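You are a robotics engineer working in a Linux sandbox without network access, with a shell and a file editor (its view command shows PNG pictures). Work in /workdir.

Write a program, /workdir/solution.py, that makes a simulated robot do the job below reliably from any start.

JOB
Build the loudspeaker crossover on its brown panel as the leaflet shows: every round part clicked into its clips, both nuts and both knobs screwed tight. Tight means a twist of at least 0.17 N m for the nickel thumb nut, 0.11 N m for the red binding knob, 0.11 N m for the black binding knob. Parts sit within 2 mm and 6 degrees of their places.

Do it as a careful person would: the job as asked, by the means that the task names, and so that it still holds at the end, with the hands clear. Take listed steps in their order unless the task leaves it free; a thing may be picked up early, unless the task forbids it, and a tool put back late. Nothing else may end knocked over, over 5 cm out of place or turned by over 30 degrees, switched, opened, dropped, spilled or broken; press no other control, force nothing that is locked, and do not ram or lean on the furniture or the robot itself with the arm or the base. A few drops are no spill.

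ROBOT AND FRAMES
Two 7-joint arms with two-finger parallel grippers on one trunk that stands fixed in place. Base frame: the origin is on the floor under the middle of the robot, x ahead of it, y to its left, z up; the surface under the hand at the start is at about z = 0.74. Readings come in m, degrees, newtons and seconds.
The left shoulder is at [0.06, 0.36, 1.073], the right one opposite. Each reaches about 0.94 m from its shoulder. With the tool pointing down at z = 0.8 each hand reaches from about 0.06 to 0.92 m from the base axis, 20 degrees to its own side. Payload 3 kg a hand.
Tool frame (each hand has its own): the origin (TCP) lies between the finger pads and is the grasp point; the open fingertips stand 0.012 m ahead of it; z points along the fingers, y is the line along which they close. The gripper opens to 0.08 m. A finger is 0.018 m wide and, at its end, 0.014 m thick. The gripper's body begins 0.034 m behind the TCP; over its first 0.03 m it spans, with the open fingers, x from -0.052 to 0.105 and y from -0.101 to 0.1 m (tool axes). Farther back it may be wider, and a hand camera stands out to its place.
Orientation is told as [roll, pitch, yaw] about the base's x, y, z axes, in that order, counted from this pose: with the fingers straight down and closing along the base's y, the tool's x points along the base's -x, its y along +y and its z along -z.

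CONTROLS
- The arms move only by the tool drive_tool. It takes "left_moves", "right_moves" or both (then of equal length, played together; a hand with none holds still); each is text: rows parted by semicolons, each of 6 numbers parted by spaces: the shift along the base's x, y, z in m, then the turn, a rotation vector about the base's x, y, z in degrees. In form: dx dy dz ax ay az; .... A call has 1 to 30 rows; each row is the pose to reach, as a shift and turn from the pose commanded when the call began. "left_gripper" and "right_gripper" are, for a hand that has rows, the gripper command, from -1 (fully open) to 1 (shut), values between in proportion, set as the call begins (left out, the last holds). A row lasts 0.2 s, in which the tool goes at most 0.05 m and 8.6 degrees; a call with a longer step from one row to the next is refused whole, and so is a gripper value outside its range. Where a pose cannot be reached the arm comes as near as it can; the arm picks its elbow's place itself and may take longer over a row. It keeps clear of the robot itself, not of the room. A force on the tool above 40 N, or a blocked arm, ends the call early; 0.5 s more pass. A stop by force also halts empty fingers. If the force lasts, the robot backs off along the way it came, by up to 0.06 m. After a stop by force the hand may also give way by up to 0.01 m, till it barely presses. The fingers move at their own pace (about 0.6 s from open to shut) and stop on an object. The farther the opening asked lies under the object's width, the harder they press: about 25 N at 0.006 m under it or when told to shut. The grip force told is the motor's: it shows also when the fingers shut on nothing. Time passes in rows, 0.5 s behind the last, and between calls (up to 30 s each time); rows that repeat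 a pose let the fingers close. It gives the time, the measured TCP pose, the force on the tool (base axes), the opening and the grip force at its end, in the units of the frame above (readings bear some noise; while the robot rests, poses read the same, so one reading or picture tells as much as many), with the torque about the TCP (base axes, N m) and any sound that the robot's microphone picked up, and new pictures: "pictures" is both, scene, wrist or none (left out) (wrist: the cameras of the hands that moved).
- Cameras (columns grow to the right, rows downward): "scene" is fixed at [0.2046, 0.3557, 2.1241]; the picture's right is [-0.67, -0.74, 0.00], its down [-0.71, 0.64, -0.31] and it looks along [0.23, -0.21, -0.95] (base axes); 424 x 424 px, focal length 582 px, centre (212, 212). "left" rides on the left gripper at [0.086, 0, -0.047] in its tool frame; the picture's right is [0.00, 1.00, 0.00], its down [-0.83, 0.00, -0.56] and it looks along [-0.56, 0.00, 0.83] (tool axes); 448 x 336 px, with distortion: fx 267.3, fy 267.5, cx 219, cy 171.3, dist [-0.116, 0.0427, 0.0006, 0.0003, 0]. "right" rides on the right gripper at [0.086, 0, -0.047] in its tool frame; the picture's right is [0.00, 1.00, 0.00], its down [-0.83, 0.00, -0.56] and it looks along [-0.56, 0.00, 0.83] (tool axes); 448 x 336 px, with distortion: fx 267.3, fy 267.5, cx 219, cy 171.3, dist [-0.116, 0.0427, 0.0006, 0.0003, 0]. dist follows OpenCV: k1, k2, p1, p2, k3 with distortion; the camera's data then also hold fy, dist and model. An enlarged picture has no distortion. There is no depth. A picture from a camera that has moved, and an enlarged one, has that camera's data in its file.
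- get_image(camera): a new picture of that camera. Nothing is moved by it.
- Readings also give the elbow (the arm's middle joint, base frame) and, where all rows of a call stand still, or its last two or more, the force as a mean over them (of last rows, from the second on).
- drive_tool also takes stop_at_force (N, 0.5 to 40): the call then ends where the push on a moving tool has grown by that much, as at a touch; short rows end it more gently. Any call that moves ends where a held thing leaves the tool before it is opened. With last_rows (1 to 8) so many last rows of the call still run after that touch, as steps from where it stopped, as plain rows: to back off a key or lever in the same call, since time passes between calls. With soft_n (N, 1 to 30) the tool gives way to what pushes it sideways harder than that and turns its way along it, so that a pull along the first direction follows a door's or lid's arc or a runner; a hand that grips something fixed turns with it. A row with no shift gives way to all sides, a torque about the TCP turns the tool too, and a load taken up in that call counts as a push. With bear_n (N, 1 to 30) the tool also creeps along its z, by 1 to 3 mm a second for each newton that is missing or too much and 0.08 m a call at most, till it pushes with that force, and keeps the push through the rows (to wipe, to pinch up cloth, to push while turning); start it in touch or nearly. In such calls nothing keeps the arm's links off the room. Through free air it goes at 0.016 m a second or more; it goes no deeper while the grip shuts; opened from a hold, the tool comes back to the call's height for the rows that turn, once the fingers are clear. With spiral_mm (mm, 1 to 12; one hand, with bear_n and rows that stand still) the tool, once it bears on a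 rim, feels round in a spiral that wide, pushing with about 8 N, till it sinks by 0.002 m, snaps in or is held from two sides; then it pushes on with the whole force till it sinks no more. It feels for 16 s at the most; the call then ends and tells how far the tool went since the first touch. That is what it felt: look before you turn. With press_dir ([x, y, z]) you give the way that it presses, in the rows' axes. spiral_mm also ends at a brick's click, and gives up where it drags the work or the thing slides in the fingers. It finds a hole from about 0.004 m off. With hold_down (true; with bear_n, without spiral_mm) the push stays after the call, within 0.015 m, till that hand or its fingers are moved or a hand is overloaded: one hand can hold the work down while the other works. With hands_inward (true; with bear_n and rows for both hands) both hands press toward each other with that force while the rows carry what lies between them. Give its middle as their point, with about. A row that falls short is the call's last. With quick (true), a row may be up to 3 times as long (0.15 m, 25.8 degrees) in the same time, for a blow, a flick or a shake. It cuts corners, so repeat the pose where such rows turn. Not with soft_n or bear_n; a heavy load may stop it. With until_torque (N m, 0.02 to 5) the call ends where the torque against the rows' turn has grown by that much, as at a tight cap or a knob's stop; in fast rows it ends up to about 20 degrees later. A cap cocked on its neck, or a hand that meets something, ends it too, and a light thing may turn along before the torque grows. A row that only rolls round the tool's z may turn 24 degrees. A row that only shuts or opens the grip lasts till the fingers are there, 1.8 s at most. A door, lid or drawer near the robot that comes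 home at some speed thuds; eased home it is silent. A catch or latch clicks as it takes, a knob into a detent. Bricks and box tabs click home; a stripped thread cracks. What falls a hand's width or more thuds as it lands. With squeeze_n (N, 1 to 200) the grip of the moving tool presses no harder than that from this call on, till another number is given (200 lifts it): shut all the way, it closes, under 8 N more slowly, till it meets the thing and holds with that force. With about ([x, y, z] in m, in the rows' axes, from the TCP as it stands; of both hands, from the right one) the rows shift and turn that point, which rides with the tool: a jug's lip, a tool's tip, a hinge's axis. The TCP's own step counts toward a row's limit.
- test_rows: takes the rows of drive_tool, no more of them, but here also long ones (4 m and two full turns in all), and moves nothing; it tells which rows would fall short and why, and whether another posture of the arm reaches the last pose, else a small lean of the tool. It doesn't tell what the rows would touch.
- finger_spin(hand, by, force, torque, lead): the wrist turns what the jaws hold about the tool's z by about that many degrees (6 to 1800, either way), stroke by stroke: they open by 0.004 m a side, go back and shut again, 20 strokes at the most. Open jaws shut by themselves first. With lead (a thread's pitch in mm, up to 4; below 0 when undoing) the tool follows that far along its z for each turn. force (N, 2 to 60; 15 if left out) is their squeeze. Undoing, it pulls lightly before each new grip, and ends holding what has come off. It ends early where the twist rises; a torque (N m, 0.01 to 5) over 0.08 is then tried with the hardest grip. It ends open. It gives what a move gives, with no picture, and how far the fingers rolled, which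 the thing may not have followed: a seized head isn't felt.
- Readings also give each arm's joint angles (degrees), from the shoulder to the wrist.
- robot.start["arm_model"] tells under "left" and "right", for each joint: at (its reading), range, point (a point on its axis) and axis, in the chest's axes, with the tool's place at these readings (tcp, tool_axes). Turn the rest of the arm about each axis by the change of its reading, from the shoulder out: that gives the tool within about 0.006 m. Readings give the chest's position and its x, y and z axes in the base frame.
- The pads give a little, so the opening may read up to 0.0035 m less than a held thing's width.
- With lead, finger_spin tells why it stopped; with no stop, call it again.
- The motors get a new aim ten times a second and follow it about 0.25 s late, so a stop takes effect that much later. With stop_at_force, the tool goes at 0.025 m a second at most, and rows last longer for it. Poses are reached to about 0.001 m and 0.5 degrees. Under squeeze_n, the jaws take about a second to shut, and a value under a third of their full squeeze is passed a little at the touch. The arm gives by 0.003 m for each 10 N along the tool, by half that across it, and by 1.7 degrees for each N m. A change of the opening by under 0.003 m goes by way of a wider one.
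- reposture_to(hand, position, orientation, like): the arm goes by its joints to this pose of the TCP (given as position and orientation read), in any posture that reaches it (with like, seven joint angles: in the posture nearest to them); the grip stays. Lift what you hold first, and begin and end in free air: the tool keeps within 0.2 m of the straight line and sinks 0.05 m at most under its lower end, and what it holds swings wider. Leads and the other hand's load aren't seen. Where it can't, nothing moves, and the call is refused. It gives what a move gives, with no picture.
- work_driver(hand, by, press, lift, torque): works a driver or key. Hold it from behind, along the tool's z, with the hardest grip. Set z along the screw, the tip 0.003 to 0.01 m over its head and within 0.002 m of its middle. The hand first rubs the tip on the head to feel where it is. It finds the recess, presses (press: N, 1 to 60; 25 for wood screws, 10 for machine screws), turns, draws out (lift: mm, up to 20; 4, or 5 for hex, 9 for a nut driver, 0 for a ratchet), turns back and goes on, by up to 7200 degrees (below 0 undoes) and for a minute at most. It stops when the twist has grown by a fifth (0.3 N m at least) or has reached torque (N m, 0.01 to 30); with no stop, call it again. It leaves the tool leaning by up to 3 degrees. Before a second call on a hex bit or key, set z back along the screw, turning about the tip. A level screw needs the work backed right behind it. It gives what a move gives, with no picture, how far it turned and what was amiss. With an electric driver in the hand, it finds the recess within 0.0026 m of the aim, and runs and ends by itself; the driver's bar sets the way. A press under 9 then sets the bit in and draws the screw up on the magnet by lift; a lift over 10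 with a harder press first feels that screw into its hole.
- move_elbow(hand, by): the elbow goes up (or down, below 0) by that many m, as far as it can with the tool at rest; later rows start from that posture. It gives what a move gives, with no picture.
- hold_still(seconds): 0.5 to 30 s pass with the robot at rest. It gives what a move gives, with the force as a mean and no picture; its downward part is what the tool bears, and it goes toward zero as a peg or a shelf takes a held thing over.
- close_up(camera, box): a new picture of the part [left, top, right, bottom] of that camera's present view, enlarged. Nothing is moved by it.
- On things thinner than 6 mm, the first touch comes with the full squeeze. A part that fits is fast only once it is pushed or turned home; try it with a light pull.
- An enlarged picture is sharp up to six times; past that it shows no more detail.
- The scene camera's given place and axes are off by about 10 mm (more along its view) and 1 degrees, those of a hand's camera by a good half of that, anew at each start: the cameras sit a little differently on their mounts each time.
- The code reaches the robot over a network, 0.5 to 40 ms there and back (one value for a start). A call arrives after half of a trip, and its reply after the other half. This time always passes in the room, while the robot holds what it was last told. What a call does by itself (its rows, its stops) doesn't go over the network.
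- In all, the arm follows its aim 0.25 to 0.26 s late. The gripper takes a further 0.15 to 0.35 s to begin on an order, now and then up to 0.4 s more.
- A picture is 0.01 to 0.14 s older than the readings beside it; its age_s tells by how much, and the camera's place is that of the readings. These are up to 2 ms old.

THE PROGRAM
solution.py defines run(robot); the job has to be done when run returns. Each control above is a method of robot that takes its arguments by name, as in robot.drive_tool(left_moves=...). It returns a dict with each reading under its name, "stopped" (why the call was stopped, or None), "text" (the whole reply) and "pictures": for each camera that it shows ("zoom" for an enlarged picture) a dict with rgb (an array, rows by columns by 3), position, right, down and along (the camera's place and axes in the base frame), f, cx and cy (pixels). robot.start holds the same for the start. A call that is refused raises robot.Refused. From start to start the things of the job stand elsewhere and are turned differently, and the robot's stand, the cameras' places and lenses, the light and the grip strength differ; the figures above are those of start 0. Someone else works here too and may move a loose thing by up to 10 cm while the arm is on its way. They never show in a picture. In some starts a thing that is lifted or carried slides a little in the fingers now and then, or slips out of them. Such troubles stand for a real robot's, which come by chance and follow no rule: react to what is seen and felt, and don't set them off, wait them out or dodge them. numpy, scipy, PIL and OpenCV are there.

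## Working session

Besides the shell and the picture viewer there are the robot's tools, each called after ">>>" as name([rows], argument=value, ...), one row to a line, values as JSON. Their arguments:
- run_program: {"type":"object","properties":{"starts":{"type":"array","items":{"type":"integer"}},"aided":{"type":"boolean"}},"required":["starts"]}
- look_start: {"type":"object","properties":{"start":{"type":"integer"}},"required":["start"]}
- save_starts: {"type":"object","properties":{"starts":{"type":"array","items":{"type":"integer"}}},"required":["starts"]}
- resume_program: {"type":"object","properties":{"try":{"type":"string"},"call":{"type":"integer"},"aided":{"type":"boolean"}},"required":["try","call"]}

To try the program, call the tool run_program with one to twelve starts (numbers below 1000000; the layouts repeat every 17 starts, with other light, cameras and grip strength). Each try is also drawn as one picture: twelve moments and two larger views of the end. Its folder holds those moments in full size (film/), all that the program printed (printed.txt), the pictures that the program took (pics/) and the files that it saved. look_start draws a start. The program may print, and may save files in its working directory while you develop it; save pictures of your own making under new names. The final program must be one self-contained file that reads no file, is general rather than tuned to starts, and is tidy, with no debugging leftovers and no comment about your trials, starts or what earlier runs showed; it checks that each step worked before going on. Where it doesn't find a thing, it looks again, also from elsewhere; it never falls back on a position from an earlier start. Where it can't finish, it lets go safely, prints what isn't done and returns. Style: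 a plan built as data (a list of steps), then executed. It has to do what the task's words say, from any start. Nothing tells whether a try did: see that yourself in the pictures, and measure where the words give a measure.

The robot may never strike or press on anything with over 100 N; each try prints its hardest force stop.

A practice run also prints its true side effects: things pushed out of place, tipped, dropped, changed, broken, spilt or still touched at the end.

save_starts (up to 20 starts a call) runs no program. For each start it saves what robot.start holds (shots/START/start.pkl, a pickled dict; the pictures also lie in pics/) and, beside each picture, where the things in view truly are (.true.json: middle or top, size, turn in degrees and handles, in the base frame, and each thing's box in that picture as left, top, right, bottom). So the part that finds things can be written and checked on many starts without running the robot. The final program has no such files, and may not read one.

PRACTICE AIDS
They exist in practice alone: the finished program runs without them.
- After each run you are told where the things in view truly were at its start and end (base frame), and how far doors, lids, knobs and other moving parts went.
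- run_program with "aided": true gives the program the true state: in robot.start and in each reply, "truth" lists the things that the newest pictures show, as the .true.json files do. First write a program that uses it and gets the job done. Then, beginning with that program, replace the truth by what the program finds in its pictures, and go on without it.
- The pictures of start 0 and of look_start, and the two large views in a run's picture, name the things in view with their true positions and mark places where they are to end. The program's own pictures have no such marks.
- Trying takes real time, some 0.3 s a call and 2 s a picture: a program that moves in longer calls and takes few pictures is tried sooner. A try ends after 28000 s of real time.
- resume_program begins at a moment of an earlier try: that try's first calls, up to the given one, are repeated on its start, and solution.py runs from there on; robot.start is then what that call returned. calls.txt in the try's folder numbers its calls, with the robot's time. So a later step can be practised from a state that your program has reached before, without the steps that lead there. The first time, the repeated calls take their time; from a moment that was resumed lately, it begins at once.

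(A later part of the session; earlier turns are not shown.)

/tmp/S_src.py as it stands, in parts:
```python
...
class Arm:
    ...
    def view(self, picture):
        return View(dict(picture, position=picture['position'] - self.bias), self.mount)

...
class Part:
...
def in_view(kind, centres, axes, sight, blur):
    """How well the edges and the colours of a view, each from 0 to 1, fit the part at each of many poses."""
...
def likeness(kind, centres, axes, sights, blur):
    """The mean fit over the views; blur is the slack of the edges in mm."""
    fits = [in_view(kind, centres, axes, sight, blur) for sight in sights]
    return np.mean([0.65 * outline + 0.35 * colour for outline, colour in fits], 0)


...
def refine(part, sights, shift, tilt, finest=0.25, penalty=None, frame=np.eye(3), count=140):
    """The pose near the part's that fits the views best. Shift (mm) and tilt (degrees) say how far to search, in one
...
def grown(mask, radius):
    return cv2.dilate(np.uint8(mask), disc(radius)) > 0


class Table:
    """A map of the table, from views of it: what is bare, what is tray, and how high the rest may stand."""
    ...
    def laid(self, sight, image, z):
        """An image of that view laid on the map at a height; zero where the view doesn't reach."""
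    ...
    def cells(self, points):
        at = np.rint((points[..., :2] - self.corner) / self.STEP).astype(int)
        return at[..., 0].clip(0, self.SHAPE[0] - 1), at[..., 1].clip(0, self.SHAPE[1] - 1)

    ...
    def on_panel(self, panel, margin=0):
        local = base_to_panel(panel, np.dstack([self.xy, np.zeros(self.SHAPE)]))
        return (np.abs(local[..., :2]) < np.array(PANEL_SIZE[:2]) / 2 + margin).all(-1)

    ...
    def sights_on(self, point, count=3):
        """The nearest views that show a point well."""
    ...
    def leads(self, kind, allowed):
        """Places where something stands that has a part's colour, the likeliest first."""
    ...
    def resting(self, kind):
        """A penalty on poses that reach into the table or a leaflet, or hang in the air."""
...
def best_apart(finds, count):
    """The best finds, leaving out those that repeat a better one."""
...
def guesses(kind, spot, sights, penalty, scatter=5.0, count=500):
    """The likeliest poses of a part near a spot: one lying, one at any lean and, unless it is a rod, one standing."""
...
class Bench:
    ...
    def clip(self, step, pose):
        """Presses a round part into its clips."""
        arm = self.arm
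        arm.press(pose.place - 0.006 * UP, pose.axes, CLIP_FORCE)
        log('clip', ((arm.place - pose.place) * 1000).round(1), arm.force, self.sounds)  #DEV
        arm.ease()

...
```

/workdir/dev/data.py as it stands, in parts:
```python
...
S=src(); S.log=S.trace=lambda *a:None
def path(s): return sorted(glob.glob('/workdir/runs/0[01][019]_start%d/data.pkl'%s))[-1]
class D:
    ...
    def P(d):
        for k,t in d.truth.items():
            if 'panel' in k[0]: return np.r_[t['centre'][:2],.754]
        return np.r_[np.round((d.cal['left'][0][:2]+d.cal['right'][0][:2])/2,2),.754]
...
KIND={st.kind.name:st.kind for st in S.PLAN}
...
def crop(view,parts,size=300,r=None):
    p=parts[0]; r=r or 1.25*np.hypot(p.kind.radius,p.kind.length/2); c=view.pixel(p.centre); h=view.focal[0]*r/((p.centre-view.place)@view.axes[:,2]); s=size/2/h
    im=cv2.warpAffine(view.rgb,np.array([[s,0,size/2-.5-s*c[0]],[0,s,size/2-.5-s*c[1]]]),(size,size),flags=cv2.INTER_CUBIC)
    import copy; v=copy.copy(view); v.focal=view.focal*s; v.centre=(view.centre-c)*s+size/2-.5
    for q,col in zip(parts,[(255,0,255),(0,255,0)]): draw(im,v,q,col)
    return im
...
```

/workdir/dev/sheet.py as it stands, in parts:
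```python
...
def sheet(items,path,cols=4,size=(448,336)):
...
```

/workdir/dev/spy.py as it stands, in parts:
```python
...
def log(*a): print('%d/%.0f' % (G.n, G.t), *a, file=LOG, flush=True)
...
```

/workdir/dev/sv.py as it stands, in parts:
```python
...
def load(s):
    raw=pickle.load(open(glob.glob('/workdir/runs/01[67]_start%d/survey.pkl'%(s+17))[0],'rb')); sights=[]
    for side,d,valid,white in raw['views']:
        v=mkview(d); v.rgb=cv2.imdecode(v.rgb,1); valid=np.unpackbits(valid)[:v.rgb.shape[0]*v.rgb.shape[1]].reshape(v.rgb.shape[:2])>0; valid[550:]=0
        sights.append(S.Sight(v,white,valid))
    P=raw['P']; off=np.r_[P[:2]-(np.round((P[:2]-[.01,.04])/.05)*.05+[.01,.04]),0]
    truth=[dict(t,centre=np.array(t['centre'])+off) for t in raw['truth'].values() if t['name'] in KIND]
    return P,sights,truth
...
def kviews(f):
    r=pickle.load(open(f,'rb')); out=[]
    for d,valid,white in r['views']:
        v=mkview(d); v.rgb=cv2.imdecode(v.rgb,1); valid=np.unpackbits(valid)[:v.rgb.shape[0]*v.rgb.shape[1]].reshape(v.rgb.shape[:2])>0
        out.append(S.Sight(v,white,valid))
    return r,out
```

>>> run_program(starts=[55,63,51,65], aided=true)

```text
start 55: the program ran to its end; ended at 337 s after 399 calls; force stops 0; side effects: none; picture: runs/024_start55/film.png
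truly, at the start (base frame, m): large air coil middle [0.712, -0.104, 0.765], turned 29.0 degrees; clamp disc middle [0.607, -0.113, 0.762], turned -90.0 degrees; small air coil middle [0.518, -0.102, 0.762], turned 125.0 degrees; clamp disc middle [0.607, -0.201, 0.762], turned -90.0 degrees; red post collar middle [0.412, -0.121, 0.744], turned -155.0 degrees; black post collar middle [0.42, 0.09, 0.744], turned 4.0 degrees; green power resistor middle [0.754, 0.299, 0.747], turned -108.0 degrees; blue film capacitor middle [0.566, 0.451, 0.748], turned 149.0 degrees; white speaker fuse middle [0.408, 0.209, 0.747], turned -64.0 degrees; yellow film capacitor middle [0.686, 0.042, 0.753], turned 179.0 degrees; red tweeter capacitor middle [0.697, 0.25, 0.762], turned 36.0 degrees; green power resistor middle [0.431, 0.139, 0.747], turned -18.0 degrees; iron-cored coil middle [0.719, 0.165, 0.752], turned 51.0 degrees; nickel thumb nut middle [0.71, 0.086, 0.747], turned -68.0 degrees; nickel thumb nut middle [0.704, -0.015, 0.747], turned 114.0 degrees; red binding knob middle [0.473, -0.265, 0.749], turned 33.0 degrees
truly, at the end (base frame, m): large air coil middle [0.712, -0.104, 0.765], turned 29.0 degrees; clamp disc middle [0.607, -0.113, 0.762], turned -90.0 degrees; small air coil middle [0.518, -0.102, 0.762], turned 125.0 degrees; clamp disc middle [0.607, -0.201, 0.762], turned -90.0 degrees; red post collar middle [0.412, -0.121, 0.744], turned -155.0 degrees; black post collar middle [0.42, 0.09, 0.744], turned 4.0 degrees; green power resistor middle [0.57, 0.004, 0.766], turned 90.0 degrees; blue film capacitor middle [0.566, 0.451, 0.748], turned 149.0 degrees; white speaker fuse middle [0.496, 0.005, 0.766], turned -90.0 degrees; yellow film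 capacitor middle [0.686, 0.042, 0.753], turned 179.0 degrees; red tweeter capacitor middle [0.697, 0.25, 0.762], turned 36.0 degrees; green power resistor middle [0.533, 0.004, 0.766], turned -90.0 degrees; iron-cored coil middle [0.719, 0.165, 0.752], turned 51.0 degrees; nickel thumb nut middle [0.71, 0.086, 0.747], turned -68.0 degrees; nickel thumb nut middle [0.704, -0.015, 0.747], turned 114.0 degrees; red binding knob middle [0.473, -0.265, 0.749], turned 33.0 degrees
Not done: blue film capacitor, red tweeter capacitor, iron-cored coil, yellow film capacitor, black post collar, red post collar, black binding knob, red binding knob, large air coil, small air coil, clamp disc, clamp disc, nickel thumb nut, nickel thumb nut.

start 63: the program crashed; ended at 700 s after 792 calls; force stops 0; side effects: none; picture: runs/024_start63/film.png
truly, at the start (base frame, m): large air coil middle [0.768, 0.053, 0.753], turned -73.0 degrees; clamp disc middle [0.657, -0.063, 0.762], turned -90.0 degrees; small air coil middle [0.772, -0.218, 0.75], turned -70.0 degrees; clamp disc middle [0.657, -0.151, 0.762], turned -90.0 degrees; red post collar middle [0.384, 0.013, 0.744], turned 4.0 degrees; black post collar middle [0.797, -0.099, 0.744], turned -21.0 degrees; green power resistor middle [0.477, 0.472, 0.747], turned -113.0 degrees; blue film capacitor middle [0.701, 0.304, 0.76], turned -137.0 degrees; white speaker fuse middle [0.828, 0.455, 0.747], turned 85.0 degrees; yellow film capacitor middle [0.801, 0.425, 0.753], turned 76.0 degrees; red tweeter capacitor middle [0.789, 0.285, 0.75], turned 0.0 degrees; green power resistor middle [0.458, 0.31, 0.747], turned 5.0 degrees; iron-cored coil middle [0.483, 0.373, 0.752], turned 140.0 degrees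; nickel thumb nut middle [0.559, -0.202, 0.747], turned -175.0 degrees; nickel thumb nut middle [0.622, -0.227, 0.747], turned 16.0 degrees; red binding knob middle [0.471, -0.061, 0.749], turned 10.0 degrees
truly, at the end (base frame, m): large air coil middle [0.768, 0.053, 0.753], turned -73.0 degrees; clamp disc middle [0.657, -0.063, 0.762], turned -90.0 degrees; small air coil middle [0.772, -0.218, 0.75], turned -70.0 degrees; clamp disc middle [0.657, -0.151, 0.762], turned -90.0 degrees; red post collar middle [0.384, 0.013, 0.744], turned 4.0 degrees; black post collar middle [0.797, -0.099, 0.744], turned -21.0 degrees; green power resistor middle [0.62, 0.053, 0.766], turned -90.0 degrees; blue film capacitor middle [0.701, 0.304, 0.76], turned -137.0 degrees; white speaker fuse middle [0.546, 0.053, 0.766], turned 90.0 degrees; yellow film capacitor middle [0.8, 0.425, 0.753], turned 76.0 degrees; red tweeter capacitor middle [0.789, 0.285, 0.75], turned 0.0 degrees; green power resistor middle [0.583, 0.054, 0.766], turned -90.0 degrees; nickel thumb nut middle [0.559, -0.202, 0.747], turned -175.0 degrees; nickel thumb nut middle [0.622, -0.227, 0.747], turned 16.0 degrees; red binding knob middle [0.471, -0.061, 0.749], turned 10.0 degrees; black binding knob middle [0.488, 0.053, 0.749], turned 68.0 degrees
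the white speaker fuse is not where it was seen; trying again
the white speaker fuse is not where it was seen; trying again
the white speaker fuse is not where it was seen; trying again
the white speaker fuse is not where it was seen; trying again
Traceback (most recent call last):
  File "solution.py", line 2034, in run
    try: _run(robot)
         ~~~~^^^^^^^
  File "solution.py", line 1953, in run
    bench.carry_out(step)
    ~~~~~~~~~~~~~~~^^^^^^
  File "solution.py", line 2037, in <lambda>
    Bench.carry_out = lambda b, step: _co(b, step) if PLAN.index(step) in ONLY else None
                                      ~~~^^^^^^^^^
  File "solution.py", line 1914, in carry_out
    if self.attempt(step):
       ~~~~~~~~~~~~^^^^^^
  File "solution.py", line 1893, in attempt
    self.let_go()
    ~~~~~~~~~~~^^
  File "solution.py", line 1723, in let_go
    arm.shift(-0.035 * arm.axes[:, 2], pace=0.012)
    ~~~~~~~~~^^^^^^^^^^^^^^^^^^^^^^^^^^^^^^^^^^^^^
  File "solution.py", line 356, in shift
    return self.drive([np.r_[by, 0, 0, 0] * min(1, (i + 1) / count) for i in range(count + rest)], **options)
           ~~~~~~~~~~^^^^^^^^^^^^^^^^^^^^^^^^^^^^^^^^^^^^^^^^^^^^^^^^^^^^^^^^^^^^^^^^^^^^^^^^^^^^^^^^^^^^^^^^
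  File "solution.py", line 345, in drive
    return self.read(self.call('drive_tool', **options))
                     ~~~~~~~~~^^^^^^^^^^^^^^^^^^^^^^^^^
  File "solution.py", line 325, in call
    reply = getattr(self.robot, control)(**arguments)
  File "solution.py", line 1980, in f
    if G.t > LIMIT: log('TIME LIMIT'); raise SystemError('time limit')
                                       ^^^^^^^^^^^^^^^^^^^^^^^^^^^^^^^
SystemError: time limit

start 51: the program ran to its end; ended at 344 s after 406 calls; force stops 0; side effects: none; picture: runs/024_start51/film.png
truly, at the start (base frame, m): large air coil middle [0.677, -0.163, 0.765], turned -90.0 degrees; clamp disc middle [0.607, -0.163, 0.762], turned -90.0 degrees; small air coil middle [0.43, -0.216, 0.75], turned 150.0 degrees; clamp disc middle [0.607, -0.251, 0.762], turned -90.0 degrees; red post collar middle [0.511, -0.241, 0.756], turned 110.0 degrees; black post collar middle [0.795, -0.261, 0.744], turned 165.0 degrees; green power resistor middle [0.575, 0.411, 0.747], turned 48.0 degrees; blue film capacitor middle [0.752, 0.387, 0.748], turned -126.0 degrees; white speaker fuse middle [0.546, 0.295, 0.759], turned 112.0 degrees; yellow film capacitor middle [0.433, 0.229, 0.753], turned -109.0 degrees; red tweeter capacitor middle [0.742, 0.25, 0.75], turned 49.0 degrees; green power resistor middle [0.625, 0.397, 0.747], turned 60.0 degrees; iron-cored coil middle [0.71, 0.151, 0.752], turned 62.0 degrees; nickel thumb nut middle [0.69, 0.032, 0.747], turned 47.0 degrees; nickel thumb nut middle [0.472, -0.302, 0.747], turned 122.0 degrees; red binding knob middle [0.717, -0.301, 0.749], turned 81.0 degrees
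truly, at the end (base frame, m): large air coil middle [0.677, -0.163, 0.765], turned -90.0 degrees; clamp disc middle [0.607, -0.163, 0.762], turned -90.0 degrees; small air coil middle [0.43, -0.216, 0.75], turned 150.0 degrees; clamp disc middle [0.607, -0.251, 0.762], turned -90.0 degrees; red post collar middle [0.511, -0.241, 0.756], turned 110.0 degrees; black post collar middle [0.795, -0.261, 0.744], turned 165.0 degrees; green power resistor middle [0.569, -0.047, 0.766], turned 90.0 degrees; blue film capacitor middle [0.752, 0.387, 0.748], turned -126.0 degrees; white speaker fuse middle [0.495, -0.046, 0.766], turned 90.0 degrees; yellow film capacitor middle [0.433, 0.229, 0.753], turned -109.0 degrees; red tweeter capacitor middle [0.742, 0.25, 0.75], turned 49.0 degrees; green power resistor middle [0.532, -0.047, 0.766], turned 90.0 degrees; iron-cored coil middle [0.71, 0.151, 0.752], turned 62.0 degrees; nickel thumb nut middle [0.69, 0.032, 0.747], turned 47.0 degrees; nickel thumb nut middle [0.472, -0.302, 0.747], turned 122.0 degrees; red binding knob middle [0.717, -0.301, 0.749], turned 81.0 degrees
Not done: blue film capacitor, red tweeter capacitor, iron-cored coil, yellow film capacitor, black post collar, red post collar, black binding knob, red binding knob, large air coil, small air coil, clamp disc, clamp disc, nickel thumb nut, nickel thumb nut.

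start 65: the program ran to its end; ended at 640 s after 736 calls; force stops 0; side effects: none; picture: runs/024_start65/film.png
truly, at the start (base frame, m): large air coil middle [0.457, 0.06, 0.753], turned -127.0 degrees; clamp disc middle [0.657, -0.113, 0.762], turned -90.0 degrees; small air coil middle [0.717, -0.107, 0.762], turned 99.0 degrees; clamp disc middle [0.657, -0.201, 0.762], turned -90.0 degrees; red post collar middle [0.779, -0.035, 0.744], turned -79.0 degrees; black post collar middle [0.758, 0.201, 0.744], turned -85.0 degrees; green power resistor middle [0.783, 0.391, 0.747], turned -109.0 degrees; blue film capacitor middle [0.577, 0.334, 0.76], turned -176.0 degrees; white speaker fuse middle [0.528, 0.36, 0.759], turned 77.0 degrees; yellow film capacitor middle [0.632, 0.464, 0.753], turned 1.0 degrees; red tweeter capacitor middle [0.452, 0.371, 0.75], turned 15.0 degrees; green power resistor middle [0.518, 0.46, 0.747], turned 14.0 degrees; iron-cored coil middle [0.692, 0.462, 0.752], turned 22.0 degrees; nickel thumb nut middle [0.797, -0.22, 0.747], turned -128.0 degrees; nickel thumb nut middle [0.537, -0.228, 0.759], turned -164.0 degrees; red binding knob middle [0.498, -0.117, 0.749], turned -4.0 degrees
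truly, at the end (base frame, m): large air coil middle [0.457, 0.06, 0.753], turned -127.0 degrees; clamp disc middle [0.657, -0.113, 0.762], turned -90.0 degrees; small air coil middle [0.717, -0.107, 0.762], turned 99.0 degrees; clamp disc middle [0.657, -0.201, 0.762], turned -90.0 degrees; red post collar middle [0.779, -0.035, 0.744], turned -79.0 degrees; black post collar middle [0.758, 0.201, 0.744], turned -85.0 degrees; green power resistor middle [0.619, 0.004, 0.766], turned -90.0 degrees; blue film capacitor middle [0.577, 0.334, 0.76], turned -176.0 degrees; white speaker fuse middle [0.545, 0.004, 0.766], turned -90.0 degrees; yellow film capacitor middle [0.632, 0.464, 0.753], turned 1.0 degrees; red tweeter capacitor middle [0.452, 0.371, 0.75], turned 15.0 degrees; green power resistor middle [0.582, 0.004, 0.766], turned -90.0 degrees; iron-cored coil middle [0.692, 0.462, 0.752], turned 22.0 degrees; nickel thumb nut middle [0.797, -0.22, 0.747], turned -128.0 degrees; nickel thumb nut middle [0.537, -0.228, 0.759], turned -164.0 degrees; red binding knob middle [0.498, -0.117, 0.749], turned -4.0 degrees
the white speaker fuse is not where it was seen; trying again
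the white speaker fuse is not where it was seen; trying again
the white speaker fuse is not where it was seen; trying again
the fingers met something beside the white speaker fuse; trying again
Not done: blue film capacitor, red tweeter capacitor, iron-cored coil, yellow film capacitor, black post collar, red post collar, black binding knob, red binding knob, large air coil, small air coil, clamp disc, clamp disc, nickel thumb nut, nickel thumb nut.
```

```bash
cd /workdir; cat /tmp/sv2.txt | cut -c1-230; for s in 63 65; do echo == $s; grep -v "stop: stopped in row\|track\|hold \|calibrated\|heard" runs/024_start$s/log.txt | cut -c1-210 | head -48; done; grep -h "unwind\|elbow" runs/024_start{55,51}/log.txt | cut -c1-200
```

```text
1 17 t1 49 0 [] BAD [] FALSE ['white speak 0.56 e426.1', 'white speak 0.55 e303.8']
0 17 t1 49 0 [] BAD [] FALSE ['black post  0.57 e202.4', 'white speak 0.55 e406.2']
2 17 t2 60 0 [] BAD [] FALSE ['white speak 0.53 e579.5', 'white speak 0.50 e220.2']
3 17 t2 62 0 [] BAD [] FALSE ['nickel thum 0.54 e500.2', 'nickel thum 0.53 e406.7']
5 17 t1 166 1 [] BAD [] FALSE ['nickel thum 0.52 e551.9', 'white speak 0.51 e187.6']
4 17 t1 177 0 [] BAD ['green power 0.62 e0.3'] FALSE ['white speak 0.64 e463.7', 'nickel thum 0.59 e93.7']
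6 17 t4 62 0 [] BAD ['green power 0.61 e1.0', 'green power 0.60 e0.4'] FALSE ['iron-cored  0.47 e375.8', 'iron-cored  0.46 e376.3']
7 17 t2 62 0 [] BAD ['green power 0.61 e0.7', 'green power 0.59 e0.6'] FALSE ['white speak 0.51 e567.1', 'white speak 0.48 e150.9']
8 17 t1 76 1 [] BAD [] FALSE ['white speak 0.51 e138.8', 'white speak 0.51 e136.8']
9 17 t1 92 0 [] BAD ['green power 0.71 e7.0', 'green power 0.60 e1.1'] FALSE ['white speak 0.55 e366.7', 'white speak 0.50 e538.5']
10 17 t2 75 0 [] BAD [] FALSE ['nickel thum 0.51 e222.0', 'white speak 0.50 e304.8']
11 17 t4 76 0 [] BAD ['green power 0.62 e1.2', 'red binding 0.62 e0.3'] FALSE ['red binding 0.54 e234.7', 'red binding 0.53 e233.3']
12 17 t1 62 0 [] BAD ['green power 0.60 e0.6', 'green power 0.60 e0.8', 'white speak 0.58 e0.4'] FALSE ['white speak 0.56 e239.3', 'white speak 0.56 e239.3']
13 17 t1 56 1 [] BAD [] FALSE ['white speak 0.53 e229.7', 'white speak 0.51 e216.9']
14 17 t2 101 0 [] BAD ['green power 0.56 e0.2'] FALSE ['nickel thum 0.53 e497.3', 'white speak 0.51 e86.9']
15 16 t4 99 0 ['red post collar'] BAD ['green power 0.61 e0.8'] FALSE ['red post co 0.55 e277.7', 'red post co 0.54 e279.7']
16 17 t1 51 0 [] BAD ['green power 0.61 e0.9'] FALSE ['black post  0.58 e296.0', 'white speak 0.55 e94.8']
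== 63
4/5 spot 0.84 [ 0.612   0.146   0.754  -0.0349]
202/109 tray 8676 [0.036 0.246] 0
202/109 found 17 of 17 [('white spe', 0.54)]
202/109 STEP white speaker fuse (-64, -86)
202/109 grasp left cost 30.9 [0.8289 0.2164 0.767 ] [  1. -10.   0.] 1.0 held [-10.    0.   13.5]
205/146 unwind [-59.  -48.7  32.  163.2  26.6  63.5 -48.9] [ 13.6   3.2   4.5 132.5  -0.2  44.3  18.4] [0.5498 0.1997 0.96  ]
211/152 look white speaker fuse 0.55 moved [-0.4  0.   1.8] [-0.02 -1.    0.02] 
231/163 search white speaker fuse [0.8411 0.2167 0.7554] []
231/163 TROUBLE the white speaker fuse is not where it was seen
333/228 tray 8746 [0.036 0.246] 0
333/228 found 17 of 17 [('white spe', np.float64(0.54))]
333/228 grasp left cost 37.0 [0.5468 0.4685 0.764 ] [20. -5.  0.] -89.0 held [-10.   -0.   13.5]
336/265 unwind [-73.6 -57.5  44.9 162.2  39.3  71.  -60.3] [ 12.6   3.2   5.5 132.5  -0.6  44.2  18.4] [0.5502 0.2003 0.9593]
342/270 look white speaker fuse 0.5 moved [-0.  -2.5 -2.5] [ 0.99 -0.03 -0.15] 
361/281 search white speaker fuse [0.5482 0.4637 0.748 ] (array([0.5343, 0.4465, 0.7506]), array([0.0039, 0.9999, 0.0105]), np.float64(0.5109177231788635))
361/281 TROUBLE the white speaker fuse is not where it was seen
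362/288 grasp left cost 30.7 [0.528  0.4436 0.7678] [-51. -14.   0.] 80.0 held [-16.   -0.    9.5]
369/299 look white speaker fuse 0.55 moved [-2.2  0.5  1.1] [ 0.    1.   -0.01] 
388/310 search white speaker fuse [0.5343 0.4465 0.7506] []
388/310 TROUBLE the white speaker fuse is not where it was seen
442/354 unwind [-149.2   70.6  125.8  160.6  -50.7   82.2   15.1] [ 18.    3.2   0.2 132.5  -0.1  44.2  18.1] [ 0.5503 -0.1997  0.9602]
491/380 tray 8693 [0.036 0.246] 0
491/380 found 17 of 17 [('white spe', np.float64(0.53))]
491/380 grasp right cost 15.4 [ 0.8249 -0.0514  0.767 ] [ 15. -17.   0.] 10.0 held [-0. -0.  7.]
498/418 look white speaker fuse 0.48 moved [ 9.3  3.1 -9.2] [ 0.15  0.98 -0.1 ] 
517/428 search white speaker fuse [ 0.827  -0.0497  0.7606] (array([ 0.8406, -0.0534,  0.7563]), array([-0.0108, -0.9943, -0.1061]), np.float64(0.5641396045684814))
517/428 TROUBLE the white speaker fuse is not where it was seen
619/492 tray 8750 [0.036 0.246] 0
619/492 found 17 of 17 []
619/492 grasp left cost 15.6 [0.8308 0.4552 0.7559] [ -1. -10.   0.] -5.0 held [ 4. -0.  8.]
626/531 look white speaker fuse 0.72 moved [ 0.8 -0.4 -0.9] [-0.08 -1.    0.01] TRUE err [ 1.1 -0.  -0.6] tilt 0
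630/536 down False [-0.2 -0.  -0.4] [-1.  -0.3  0.6]
634/540 rest 1.6 [0.4582 0.1407 0.7545] [ 0. -0.  0.] -0.0
643/555 grasp left cost 2.8 [0.4488 0.1404 0.7545] [ 0.  0. -0.] -92.0 held [0. 0. 8.]
646/559 elbow [0.236, 0.3157, 1.3441] [5.4, 19.5, 19.4, 139.0, -16.6, 23.3, -52.9] None
651/562 look white speaker fuse 0.85 moved [-0.7 -0.4 -0.2] [-0.   -1.   -0.02] TRUE err [ 0.1 -0.  -0.7] tilt 0
655/568 down False [ 0.   0.5 -0.5] [ 0.3  0.  -1. ]
684/596 clip [ 0.1 -0.2 -1.7] [-0.82  0.36 28.02] ['snap']
693/605 look white speaker fuse 0.78 moved [ 0.1 -1.  -0.8] [-0.    1.    0.01] TRUE err [ 0.  -0.1 -0.8] tilt 0
697/605 inspect [ 0.  -0.9 -0.8] 0.5 ['snap']
697/605 STEP green power resistor (-27, -86)
697/605 grasp left cost 3.8 [0.4584 0.3101 0.7545] [ 0. -1.  0.] 5.0 held [-0. -0.  8.]
704/612 look green power resistor 0.74 moved [-0.1 -0.2  0.3] [ 1.    0.09 -0.01] TRUE err [ 0.4 -0.1 -0.1] tilt 0
709/618 down False [-0.4  0.1  0.4] [0.8 0.1 0.3]
737/646 clip [ 0.2 -0.4 -0.6] [-3.71  2.05 27.83] ['snap']
746/654 look green power resistor 0.7 moved [-0.1 -0.2 -0. ] [-0.    1.    0.02] TRUE err [-0.2 -0.3 -0. ] tilt 2
750/654 inspect [ 0.1 -0.4 -0. ] 1.0 ['snap']
750/654 STEP green power resistor (10, -86)
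== 65
4/5 spot 0.8 [0.616  0.095  0.754  0.0349]
202/102 tray 7971 [0.036 0.246] 0
202/102 found 17 of 17 [('white spe', 0.53)]
202/102 STEP white speaker fuse (-64, -86)
202/102 grasp left cost 18.3 [0.525  0.401  0.7618] [-7. 11.  0.] -7.0 held [-10.   0.   8.]
205/138 unwind [-61.  -50.1  33.7 163.5  28.3  64.3 -50.7] [ 14.2   3.3   3.9 132.3  -0.1  44.7  18. ] [0.55   0.1996 0.9603]
212/146 look white speaker fuse 0.56 moved [-2.8  5.1  2.5] [-0.11 -0.97  0.19] TRUE err [ 2.4 43.7 -4.3] tilt 0
232/156 search white speaker fuse [0.5332 0.3986 0.7523] (array([0.5336, 0.6048, 0.7775]), array([-0.6443, -0.4171,  0.641 ]), np.float64(0.5954763102161492))
232/156 TROUBLE the white speaker fuse is not where it was seen
233/163 grasp left cost 5.9 [0.5374 0.6073 0.7829] [-22.  33.   0.] 33.0 held [-0. -0.  7.]
240/171 look white speaker fuse 0.44 moved [ 20.1  10.3 -13.5] [ 0.02 -0.28  0.96] TRUE err [ 25.7 255.2   5. ] tilt 0
259/181 search white speaker fuse [0.5336 0.6048 0.7775] (array([0.5385, 0.3484, 0.7794]), array([ 0.622 , -0.5162, -0.5888]), np.float64(0.698297483697577))
259/181 TROUBLE the white speaker fuse is not where it was seen
361/239 tray 8225 [0.036 0.246] 0
361/239 found 17 of 17 [('white spe', np.float64(0.53))]
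361/239 grasp left cost 52.7 [0.6098 0.3521 0.773 ] [ 29. -12.   0.] -94.0 held [-16.   -0.    9.5]
364/275 unwind [-50.5 -46.6  23.6 164.3  19.8  61.2 -43.5] [ 16.4   3.3   1.7 132.3   0.   44.6  18. ] [0.5497 0.1995 0.9601]
371/283 look white speaker fuse 0.51 moved [ 0.4  0.5 -0.7] [-0.06 -0.96 -0.28] TRUE err [ 83.9 -16.8  -2.7] tilt 0
391/294 search white speaker fuse [0.6115 0.3427 0.757 ] (array([0.5287, 0.3602, 0.7581]), array([0.2248, 0.9744, 0.0062]), np.float64(0.7551454305648804))
391/294 TROUBLE the white speaker fuse is not where it was seen
392/298 grasp left cost 19.6 [0.5219 0.3617 0.7661] [ 0. -0.  0.] -13.0 held [-7. -0.  8.]
399/306 look white speaker fuse 0.83 moved [-0.6  0.2  0.2] [0.2  0.98 0.02] TRUE err [ 0.1  0.4 -0.7] tilt 0
403/312 down True [-1.2  0.2 -8.4] [-0.7 -0.3  1.9]
403/312 TROUBLE the fingers met something beside the white speaker fuse
457/347 unwind [-147.9   72.   126.1  160.1  -50.5   84.1   16.2] [ 13.5   3.3   4.6 132.3  -0.7  44.6  18.8] [ 0.5503 -0.1997  0.9604]
506/372 tray 8152 [0.036 0.246] 0
506/372 found 17 of 17 []
506/372 grasp left cost 21.5 [0.5177 0.3624 0.763 ] [ -2. -10.   0.] -13.0 held [-10.    0.    5.5]
509/410 unwind [-34.3 -42.6   7.5 164.6   6.2  57.9 -32. ] [ 16.6   3.    1.4 132.7   0.   44.   17.8] [0.5497 0.2012 0.96  ]
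515/416 look white speaker fuse 0.7 moved [-0.5  0.5 -0.6] [0.19 0.98 0.03] TRUE err [-0.3  0.4 -0.2] tilt 0
521/424 down True [-0.2  0.3 -0.7] [-0.1 -0.9 -0.7]
526/429 rest 1.7 [ 0.46   -0.0593  0.7558] [ 0. -0.  0.] -180.0
536/445 grasp left cost 3.6 [ 0.4481 -0.0575  0.7553] [ 0.  0. -0.] -91.0 held [0.  0.  9.5]
543/451 look white speaker fuse 0.86 moved [ 2.2 -0.2  0.5] [-0.04 -1.   -0.01] TRUE err [ 0.3  0.3 -0.7] tilt 0
548/457 down False [-0.7 -0.5 -0.1] [ 0.9  0.6 -1.2]
576/484 clip [ 0.5 -0.5 -0.5] [-3.18  1.85 29.03] ['snap']
585/492 look white speaker fuse 0.78 moved [ 0.  -0.6 -0.3] [0.   1.   0.01] TRUE err [ 0.2  0.5 -0.3] tilt 0
589/492 inspect [ 0.  -0.6 -0.3] 0.8 ['snap']
589/492 STEP green power resistor (-27, -86)
589/492 grasp left cost 2.3 [0.5183 0.4599 0.754 ] [-0.  0.  0.] 14.0 held [-0. -0.  7.]
598/501 look green power resistor 0.75 moved [-0.8  0.3 -0.1] [-0.97 -0.24  0.01] TRUE err [-0.4  0.2 -0.2] tilt 0
603/508 down False [-0.2 -1.2  0.8] [-0.1  0.1 -0.2]
632/537 clip [ 0.1  0.1 -1.3] [-1.62  2.32 27.79] ['snap']
641/548 look green power resistor 0.69 moved [-0.  -0.2 -0.6] [0.   1.   0.01] TRUE err [-0.  -0.1 -0.6] tilt 1
645/548 inspect [ 0.1 -0.3 -0.6] 0.6 ['snap']
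645/548 STEP green power resistor (10, -86)
645/548 grasp left cost 18.1 [0.7926 0.3874 0.7548] [-0.  0.  0.] -19.0 held [10.  0.  8.]
653/555 look green power resistor 0.71 moved [ 0.2  0.5 -1. ] [-0.33 -0.94  0.  ] TRUE err [ 0.4  0.2 -1.1] tilt 0
309/242 unwind [-51.7 -46.2  25.  164.1  20.6  60.8 -44.1] [ 12.1   3.3   5.9 132.4  -0.4  44.4  18.4] [0.5502 0.2003 0.9599]
205/141 unwind [-58.  -49.   30.8 163.9  26.   63.1 -48.7] [ 15.4   3.4   2.7 132.2  -0.1  44.6  18.1] [0.5502 0.1995 0.9594]
```

```bash
cd /workdir; ls runs/02*/k*map.pkl | wc -l; cat > dev/t28.py <<'E'
import sys; sys.path.insert(0,'/workdir/dev')
from sv import *
def survey(a):
    if a.isdigit(): P,sights,truth=load(int(a)); return P,sights,[(t['name'],t['centre']-[*(P[:2]-(np.round((P[:2]-[.01,.04])/.05)*.05+[.01,.04])),0]*np.array(0),t['yaw']) for t in truth]
    f=glob.glob('/workdir/runs/'+a+'*map.pkl')[0]; r,sights=kviews(f); s=int(f.split('start')[1].split('/')[0])%17
    raw=pickle.load(open(glob.glob('/workdir/runs/01[67]_start%d/survey.pkl'%(s+17))[0],'rb'))
    return r['P'],sights,[(t['name'],np.array(t['centre']),t['yaw']) for t in raw['truth'].values()]
if __name__=='__main__':
  items=[]
  for a in sys.argv[1:]:
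    a,name=a.split(':'); P,sights,truth=survey(a); T=S.Table(P,sights); k=[v for n,v in KIND.items() if n.startswith(name)][0]
    _,c,y=[t for t in truth if t[0]==k.name][0]; y=np.radians(y)
    free=T.top&(T.slope<S.TABLE_Z+.012); usual=~T.on_panel(P,2)&(np.abs(T.xy[...,1]-P[1])<.4)
    L=np.array(list(T.leads(k,free&usual))); d=np.linalg.norm(L-c[:2],axis=1); pen=T.resting(k)
    g=T.sights_on(c); p=S.refine(S.Part(k,c,np.array([np.cos(y),np.sin(y),0]) if k.rod else S.UP),g,2,10,.5)
    finds=[]
    for spot in L:
        sg=T.sights_on(np.r_[spot,S.TRAY_Z])[:2]; finds+=S.guesses(k,spot,sg,pen) if sg else []
    finds=S.best_apart(finds,300); near=[(i,round(float(f.match),2),round(np.linalg.norm(f.centre-c)*1000),round(abs(f.axis@p.axis),2)) for i,f in enumerate(finds) if np.linalg.norm(f.centre-c)<.02][:3]
    print(a,'true',round(p.match,2),[np.ravel(S.in_view(k,p.centre[None],p.axis[None],x,.75)).round(1).tolist() for x in g],'at blur2',S.likeness(k,p.centre[None],p.axis[None],g[:2],2.).round(2),'leads',len(L),[(int(i),round(d[i]*1000)) for i in np.argsort(d)[:2]],'rank',near,'top',[round(float(finds[i].match),2) for i in (0,21,min(60,len(finds)-1))])
    items+=[(a,crop([f for f in sights if f.view.place is x.view.place][0].view,[p],260,.05)) for x in g]
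  sheet(items,'/workdir/v/a.png',cols=6,size=(260,260))
E
OMP_NUM_THREADS=1 timeout 500 python3 dev/t28.py 024_start65/k0202:white 024_start65/k0361:white 024_start63/k0202:white 024_start63/k0333:white 024_start63/k0491:white "15:red post"
```

```text
36
024_start65/k0202 true 0.68 [[0.6000000238418579, 0.800000011920929], [0.5, 0.8999999761581421], [0.699999988079071, 0.800000011920929]] at blur2 [0.52] leads 110 [(28, 3), (2, 18)] rank [(41, 0.52, 1, np.float64(1.0))] top [0.6, 0.54, 0.5]
024_start65/k0361 true 0.65 [[0.6000000238418579, 0.800000011920929], [0.5, 0.8999999761581421], [0.6000000238418579, 0.800000011920929]] at blur2 [0.53] leads 110 [(37, 2), (11, 17)] rank [(57, 0.5, 4, np.float64(1.0)), (76, 0.49, 2, np.float64(1.0))] top [0.62, 0.54, 0.5]
024_start63/k0202 true 0.55 [[0.6000000238418579, 0.8999999761581421], [0.30000001192092896, 0.800000011920929], [0.4000000059604645, 0.6000000238418579]] at blur2 [0.5] leads 110 [(9, 5), (39, 14)] rank [(37, 0.49, 7, np.float64(0.99)), (41, 0.49, 3, np.float64(0.98)), (112, 0.43, 12, np.float64(0.12))] top [0.59, 0.51, 0.48]
024_start63/k0333 true 0.56 [[0.6000000238418579, 0.8999999761581421], [0.30000001192092896, 0.800000011920929], [0.4000000059604645, 0.6000000238418579]] at blur2 [0.5] leads 110 [(8, 5), (33, 14)] rank [(36, 0.49, 7, np.float64(0.99)), (41, 0.49, 3, np.float64(0.98)), (120, 0.42, 14, np.float64(0.21))] top [0.59, 0.52, 0.47]
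024_start63/k0491 true 0.53 [[0.699999988079071, 0.8999999761581421], [0.30000001192092896, 0.699999988079071], [0.4000000059604645, 0.6000000238418579]] at blur2 [0.49] leads 110 [(19, 5), (38, 11)] rank [(43, 0.49, 2, np.float64(0.99)), (85, 0.45, 3, np.float64(0.98)), (144, 0.4, 11, np.float64(0.18))] top [0.6, 0.52, 0.48]
numpy/_core/fromnumeric.py:3860: RuntimeWarning: Mean of empty slice.
  return _methods._mean(a, axis=axis, dtype=dtype,
numpy/_core/_methods.py:144: RuntimeWarning: invalid value encountered in scalar divide
  ret = ret.dtype.type(ret / rcount)
Traceback (most recent call last):
  File "/workdir/dev/t28.py", line 15, in <module>
    g=T.sights_on(c); p=S.refine(S.Part(k,c,np.array([np.cos(y),np.sin(y),0]) if k.rod else S.UP),g,2,10,.5)
                        ~~~~~~~~^^^^^^^^^^^^^^^^^^^^^^^^^^^^^^^^^^^^^^^^^^^^^^^^^^^^^^^^^^^^^^^^^^^^^^^^^^^^
  File "/tmp/S_src.py", line 869, in refine
    return Part(part.kind, centres[0], axes[0], float(score(mean[None], max(0.5, 1.5 * finest))[0]))
                                                      ~~~~~~~~~~~~~~~~~~~~~~~~~~~~~~~~~~~~~~~~~^^^
IndexError: invalid index to scalar variable.
```

View /workdir/v/a.png

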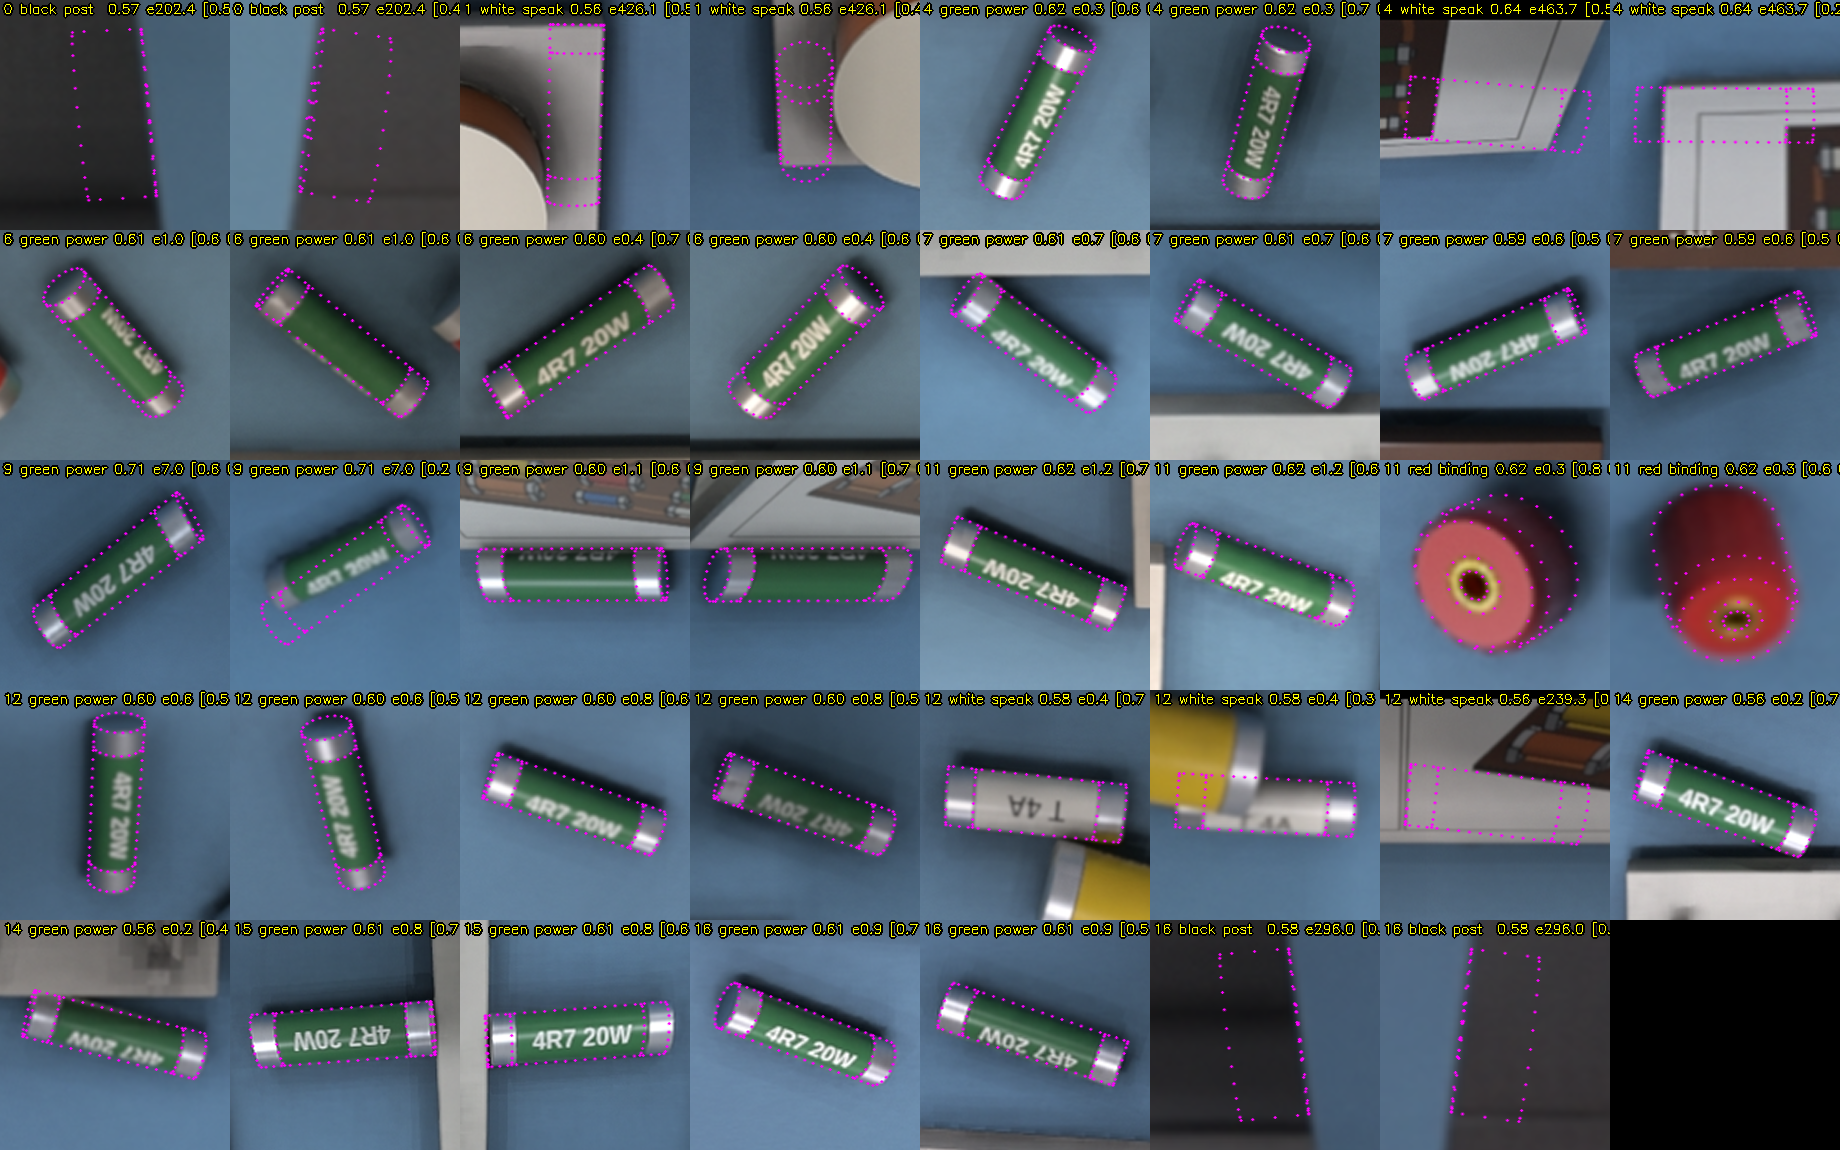

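```bash
cd /workdir; cat > dev/t29.py <<'E'
import sys; sys.path.insert(0,'/workdir/dev')
from t28 import *
P,sights,truth=survey(sys.argv[1]); T=S.Table(P,sights)
n=sum((T.laid(s,np.uint8(~S.grown(~s.valid,30)),S.TRAY_Z)>0)*1 for s in sights)
im=np.uint8(np.array([[0,0,0],[200,60,60],[200,200,60],[60,160,60],[60,200,200]])[n.clip(0,4)]); im[T.top==0]//=2
allp=[]
for s in range(17):
    raw=pickle.load(open(glob.glob('/workdir/runs/01[67]_start%d/survey.pkl'%(s+17))[0],'rb'))
    for t in raw['truth'].values():
        if t['name'] in KIND: allp.append(np.r_[np.array(t['centre'][:2])-raw['P'][:2],s,raw['P'][:2]])
allp=np.array(allp); print(P,allp[:,:2].min(0),allp[:,:2].max(0)); print(allp[np.argsort(-allp[:,0])[:5]]); print(np.unique(allp[:,3].round(2)),np.unique(allp[:,4].round(2)))
for p in allp: i,j=T.cells(P[:2]+p[:2]); cv2.circle(im,(int(j),int(i)),2,(255,255,255),-1)
cv2.imwrite('/workdir/v/a.png',cv2.resize(im[::-1,::-1,::-1],None,fx=1.5,fy=1.5))
E
OMP_NUM_THREADS=1 timeout 500 python3 dev/t29.py 024_start51/k0202
```

```text
[ 0.5601  0.0394  0.754  -0.0011] [-0.2271 -0.3676] [0.2532 0.3791]
[[ 0.2532 -0.2588 15.      0.5598  0.0408]
 [ 0.2357 -0.3012  0.      0.5593  0.0402]
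 [ 0.2228  0.2856 16.      0.5592 -0.0106]
 [ 0.2178  0.279   8.      0.6092  0.09  ]
 [ 0.2169  0.3144 12.      0.6111  0.1406]]
[0.56 0.61] [-0.06 -0.01  0.04  0.09  0.14]
```

View /workdir/v/a.png

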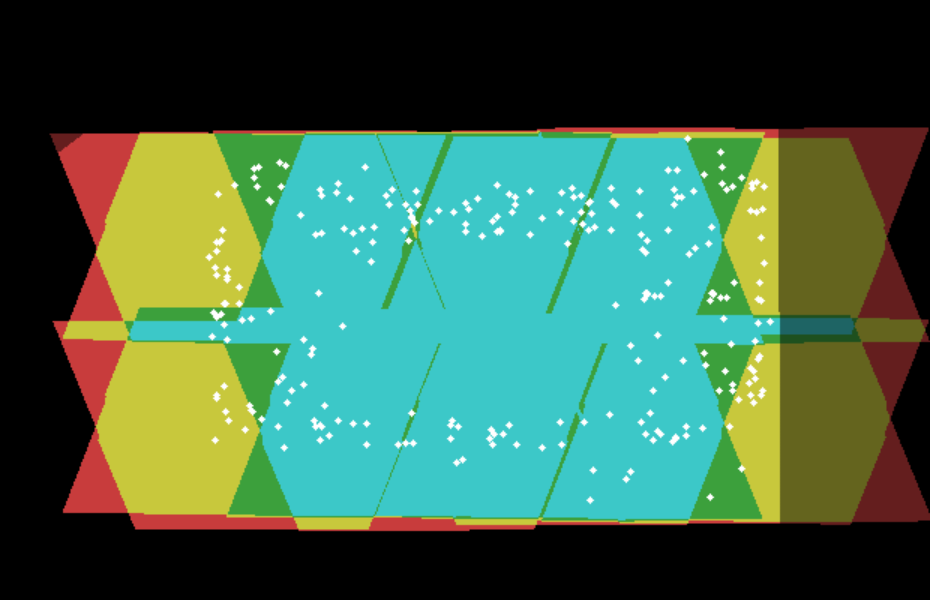

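```bash
cd /workdir; cat > dev/looks.py <<'E'
import sys,re,glob,numpy as np,collections
good=collections.defaultdict(list); bad=collections.defaultdict(list)
for pat in sys.argv[1:]:
  for f in glob.glob('/workdir/runs/%s/log.txt'%pat):
    for l in open(f):
        m=re.match(r'(\d+)/\d+ look (.*?) ([\d.]+) moved .*?\] \[.*?\] ?(?:TRUE err \[(.*?)\])?',l)
        if m:
            e=np.linalg.norm([float(x) for x in m[4].split()]) if m[4] else -1; tag=f.split('/')[-2][1:].replace('_start','s')+':'+m[1]
            (good if 0<=e<4 or (e<0 and float(m[3])>.62) else bad)[m[2]].append((float(m[3]),tag,round(e)))
for k in good: print(k[:12],len(good[k]),[(a,b) for a,b,c in sorted(good[k])[:3]],'BAD',sorted(bad[k])[::-1][:3])
E
python3 dev/looks.py '023*' '024*'
```

```text
white speake 29 [(0.58, '23s41:248'), (0.7, '23s34:275'), (0.7, '24s65:515')] BAD [(0.56, '24s65:212', 44), (0.55, '24s63:369', -1), (0.55, '24s63:211', -1)]
green power  55 [(0.62, '23s48:393'), (0.69, '23s49:318'), (0.69, '24s65:641')] BAD []
blue film ca 10 [(0.72, '23s38:886'), (0.73, '23s34:515'), (0.74, '23s48:540')] BAD [(0.07, '23s38:814', 30)]
red tweeter  13 [(0.73, '23s48:600'), (0.75, '23s34:607'), (0.76, '23s41:558')] BAD []
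iron-cored c 11 [(0.77, '23s34:704'), (0.77, '23s38:1001'), (0.77, '23s48:612')] BAD []
yellow film  10 [(0.7, '23s48:720'), (0.74, '23s38:1062'), (0.74, '23s41:776')] BAD [(0.22, '23s41:703', 109)]
black post c 11 [(0.54, '23s48:779'), (0.56, '23s38:1119'), (0.66, '23s49:686')] BAD [(0.05, '23s34:775', 57)]
red post col 12 [(0.72, '23s49:770'), (0.73, '23s34:930'), (0.76, '23s38:1175')] BAD []
black bindin 10 [(0.7, '23s49:884'), (0.73, '23s38:1187'), (0.74, '23s34:1040')] BAD []
red binding  10 [(0.64, '23s49:894'), (0.65, '23s38:1290'), (0.66, '23s34:1050')] BAD []
large air co 12 [(0.65, '23s34:1307'), (0.79, '23s48:1135'), (0.83, '23s38:1395')] BAD []
small air co 10 [(0.9, '23s38:1460'), (0.9, '23s38:1510'), (0.91, '23s34:1402')] BAD []
clamp disc 25 [(0.75, '23s34:1766'), (0.76, '23s38:1572'), (0.83, '23s38:1562')] BAD []
nickel thumb 21 [(0.81, '23s48:1318'), (0.88, '23s38:1826'), (0.88, '23s48:1414')] BAD []
```

```bash
cd /workdir; python3 - <<'E'
import cv2,numpy as np
f=['023_start48/k0779_look','023_start38/k1119_look','023_start41/k0248_look','023_start48/k0393_look']
im=[cv2.imread('runs/%s.jpg'%x) for x in f]
cv2.imwrite('v/a.png',np.vstack([np.hstack(im[:2]),np.hstack(im[2:])]))
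E
grep -h "^779/\|^783/" runs/023_start48/log.txt; grep -h "^1119/\|^1123/" runs/023_start38/log.txt
```

```text
779/835 look black post collar 0.54 moved [0.4 0.2 0.1] [-0.05  0.04  1.  ] TRUE err [-0.   0.1  0.1] tilt 0
783/835 track 47 [ 0.1 -0.2  0.   1.2] 
783/835 inspect [0.1 0.3 0.1] 3.7 []
783/835 STEP red post collar (56, -60)
783/835 grasp right cost 21.6 [ 0.7809 -0.0344  0.7553] [ 4. -9.  0.] 18.0 held [ 4.  -0.  10.8]
1119/1159 look black post collar 0.56 moved [ 0.5  0.3 -0.6] [-0.06  0.01  1.  ] TRUE err [ 0.8 -0.1 -0.6] tilt 0
1123/1159 track 56 [-0.  -0.3  0.   0.5] 
1123/1159 inspect [ 0.4  0.6 -0.6] 3.7 []
1123/1159 STEP red post collar (56, -60)
1123/1159 grasp left cost 4.8 [ 0.4118 -0.1206  0.7544] [-0. -1.  0.] -29.0 held [-0.   0.  10.8]
```

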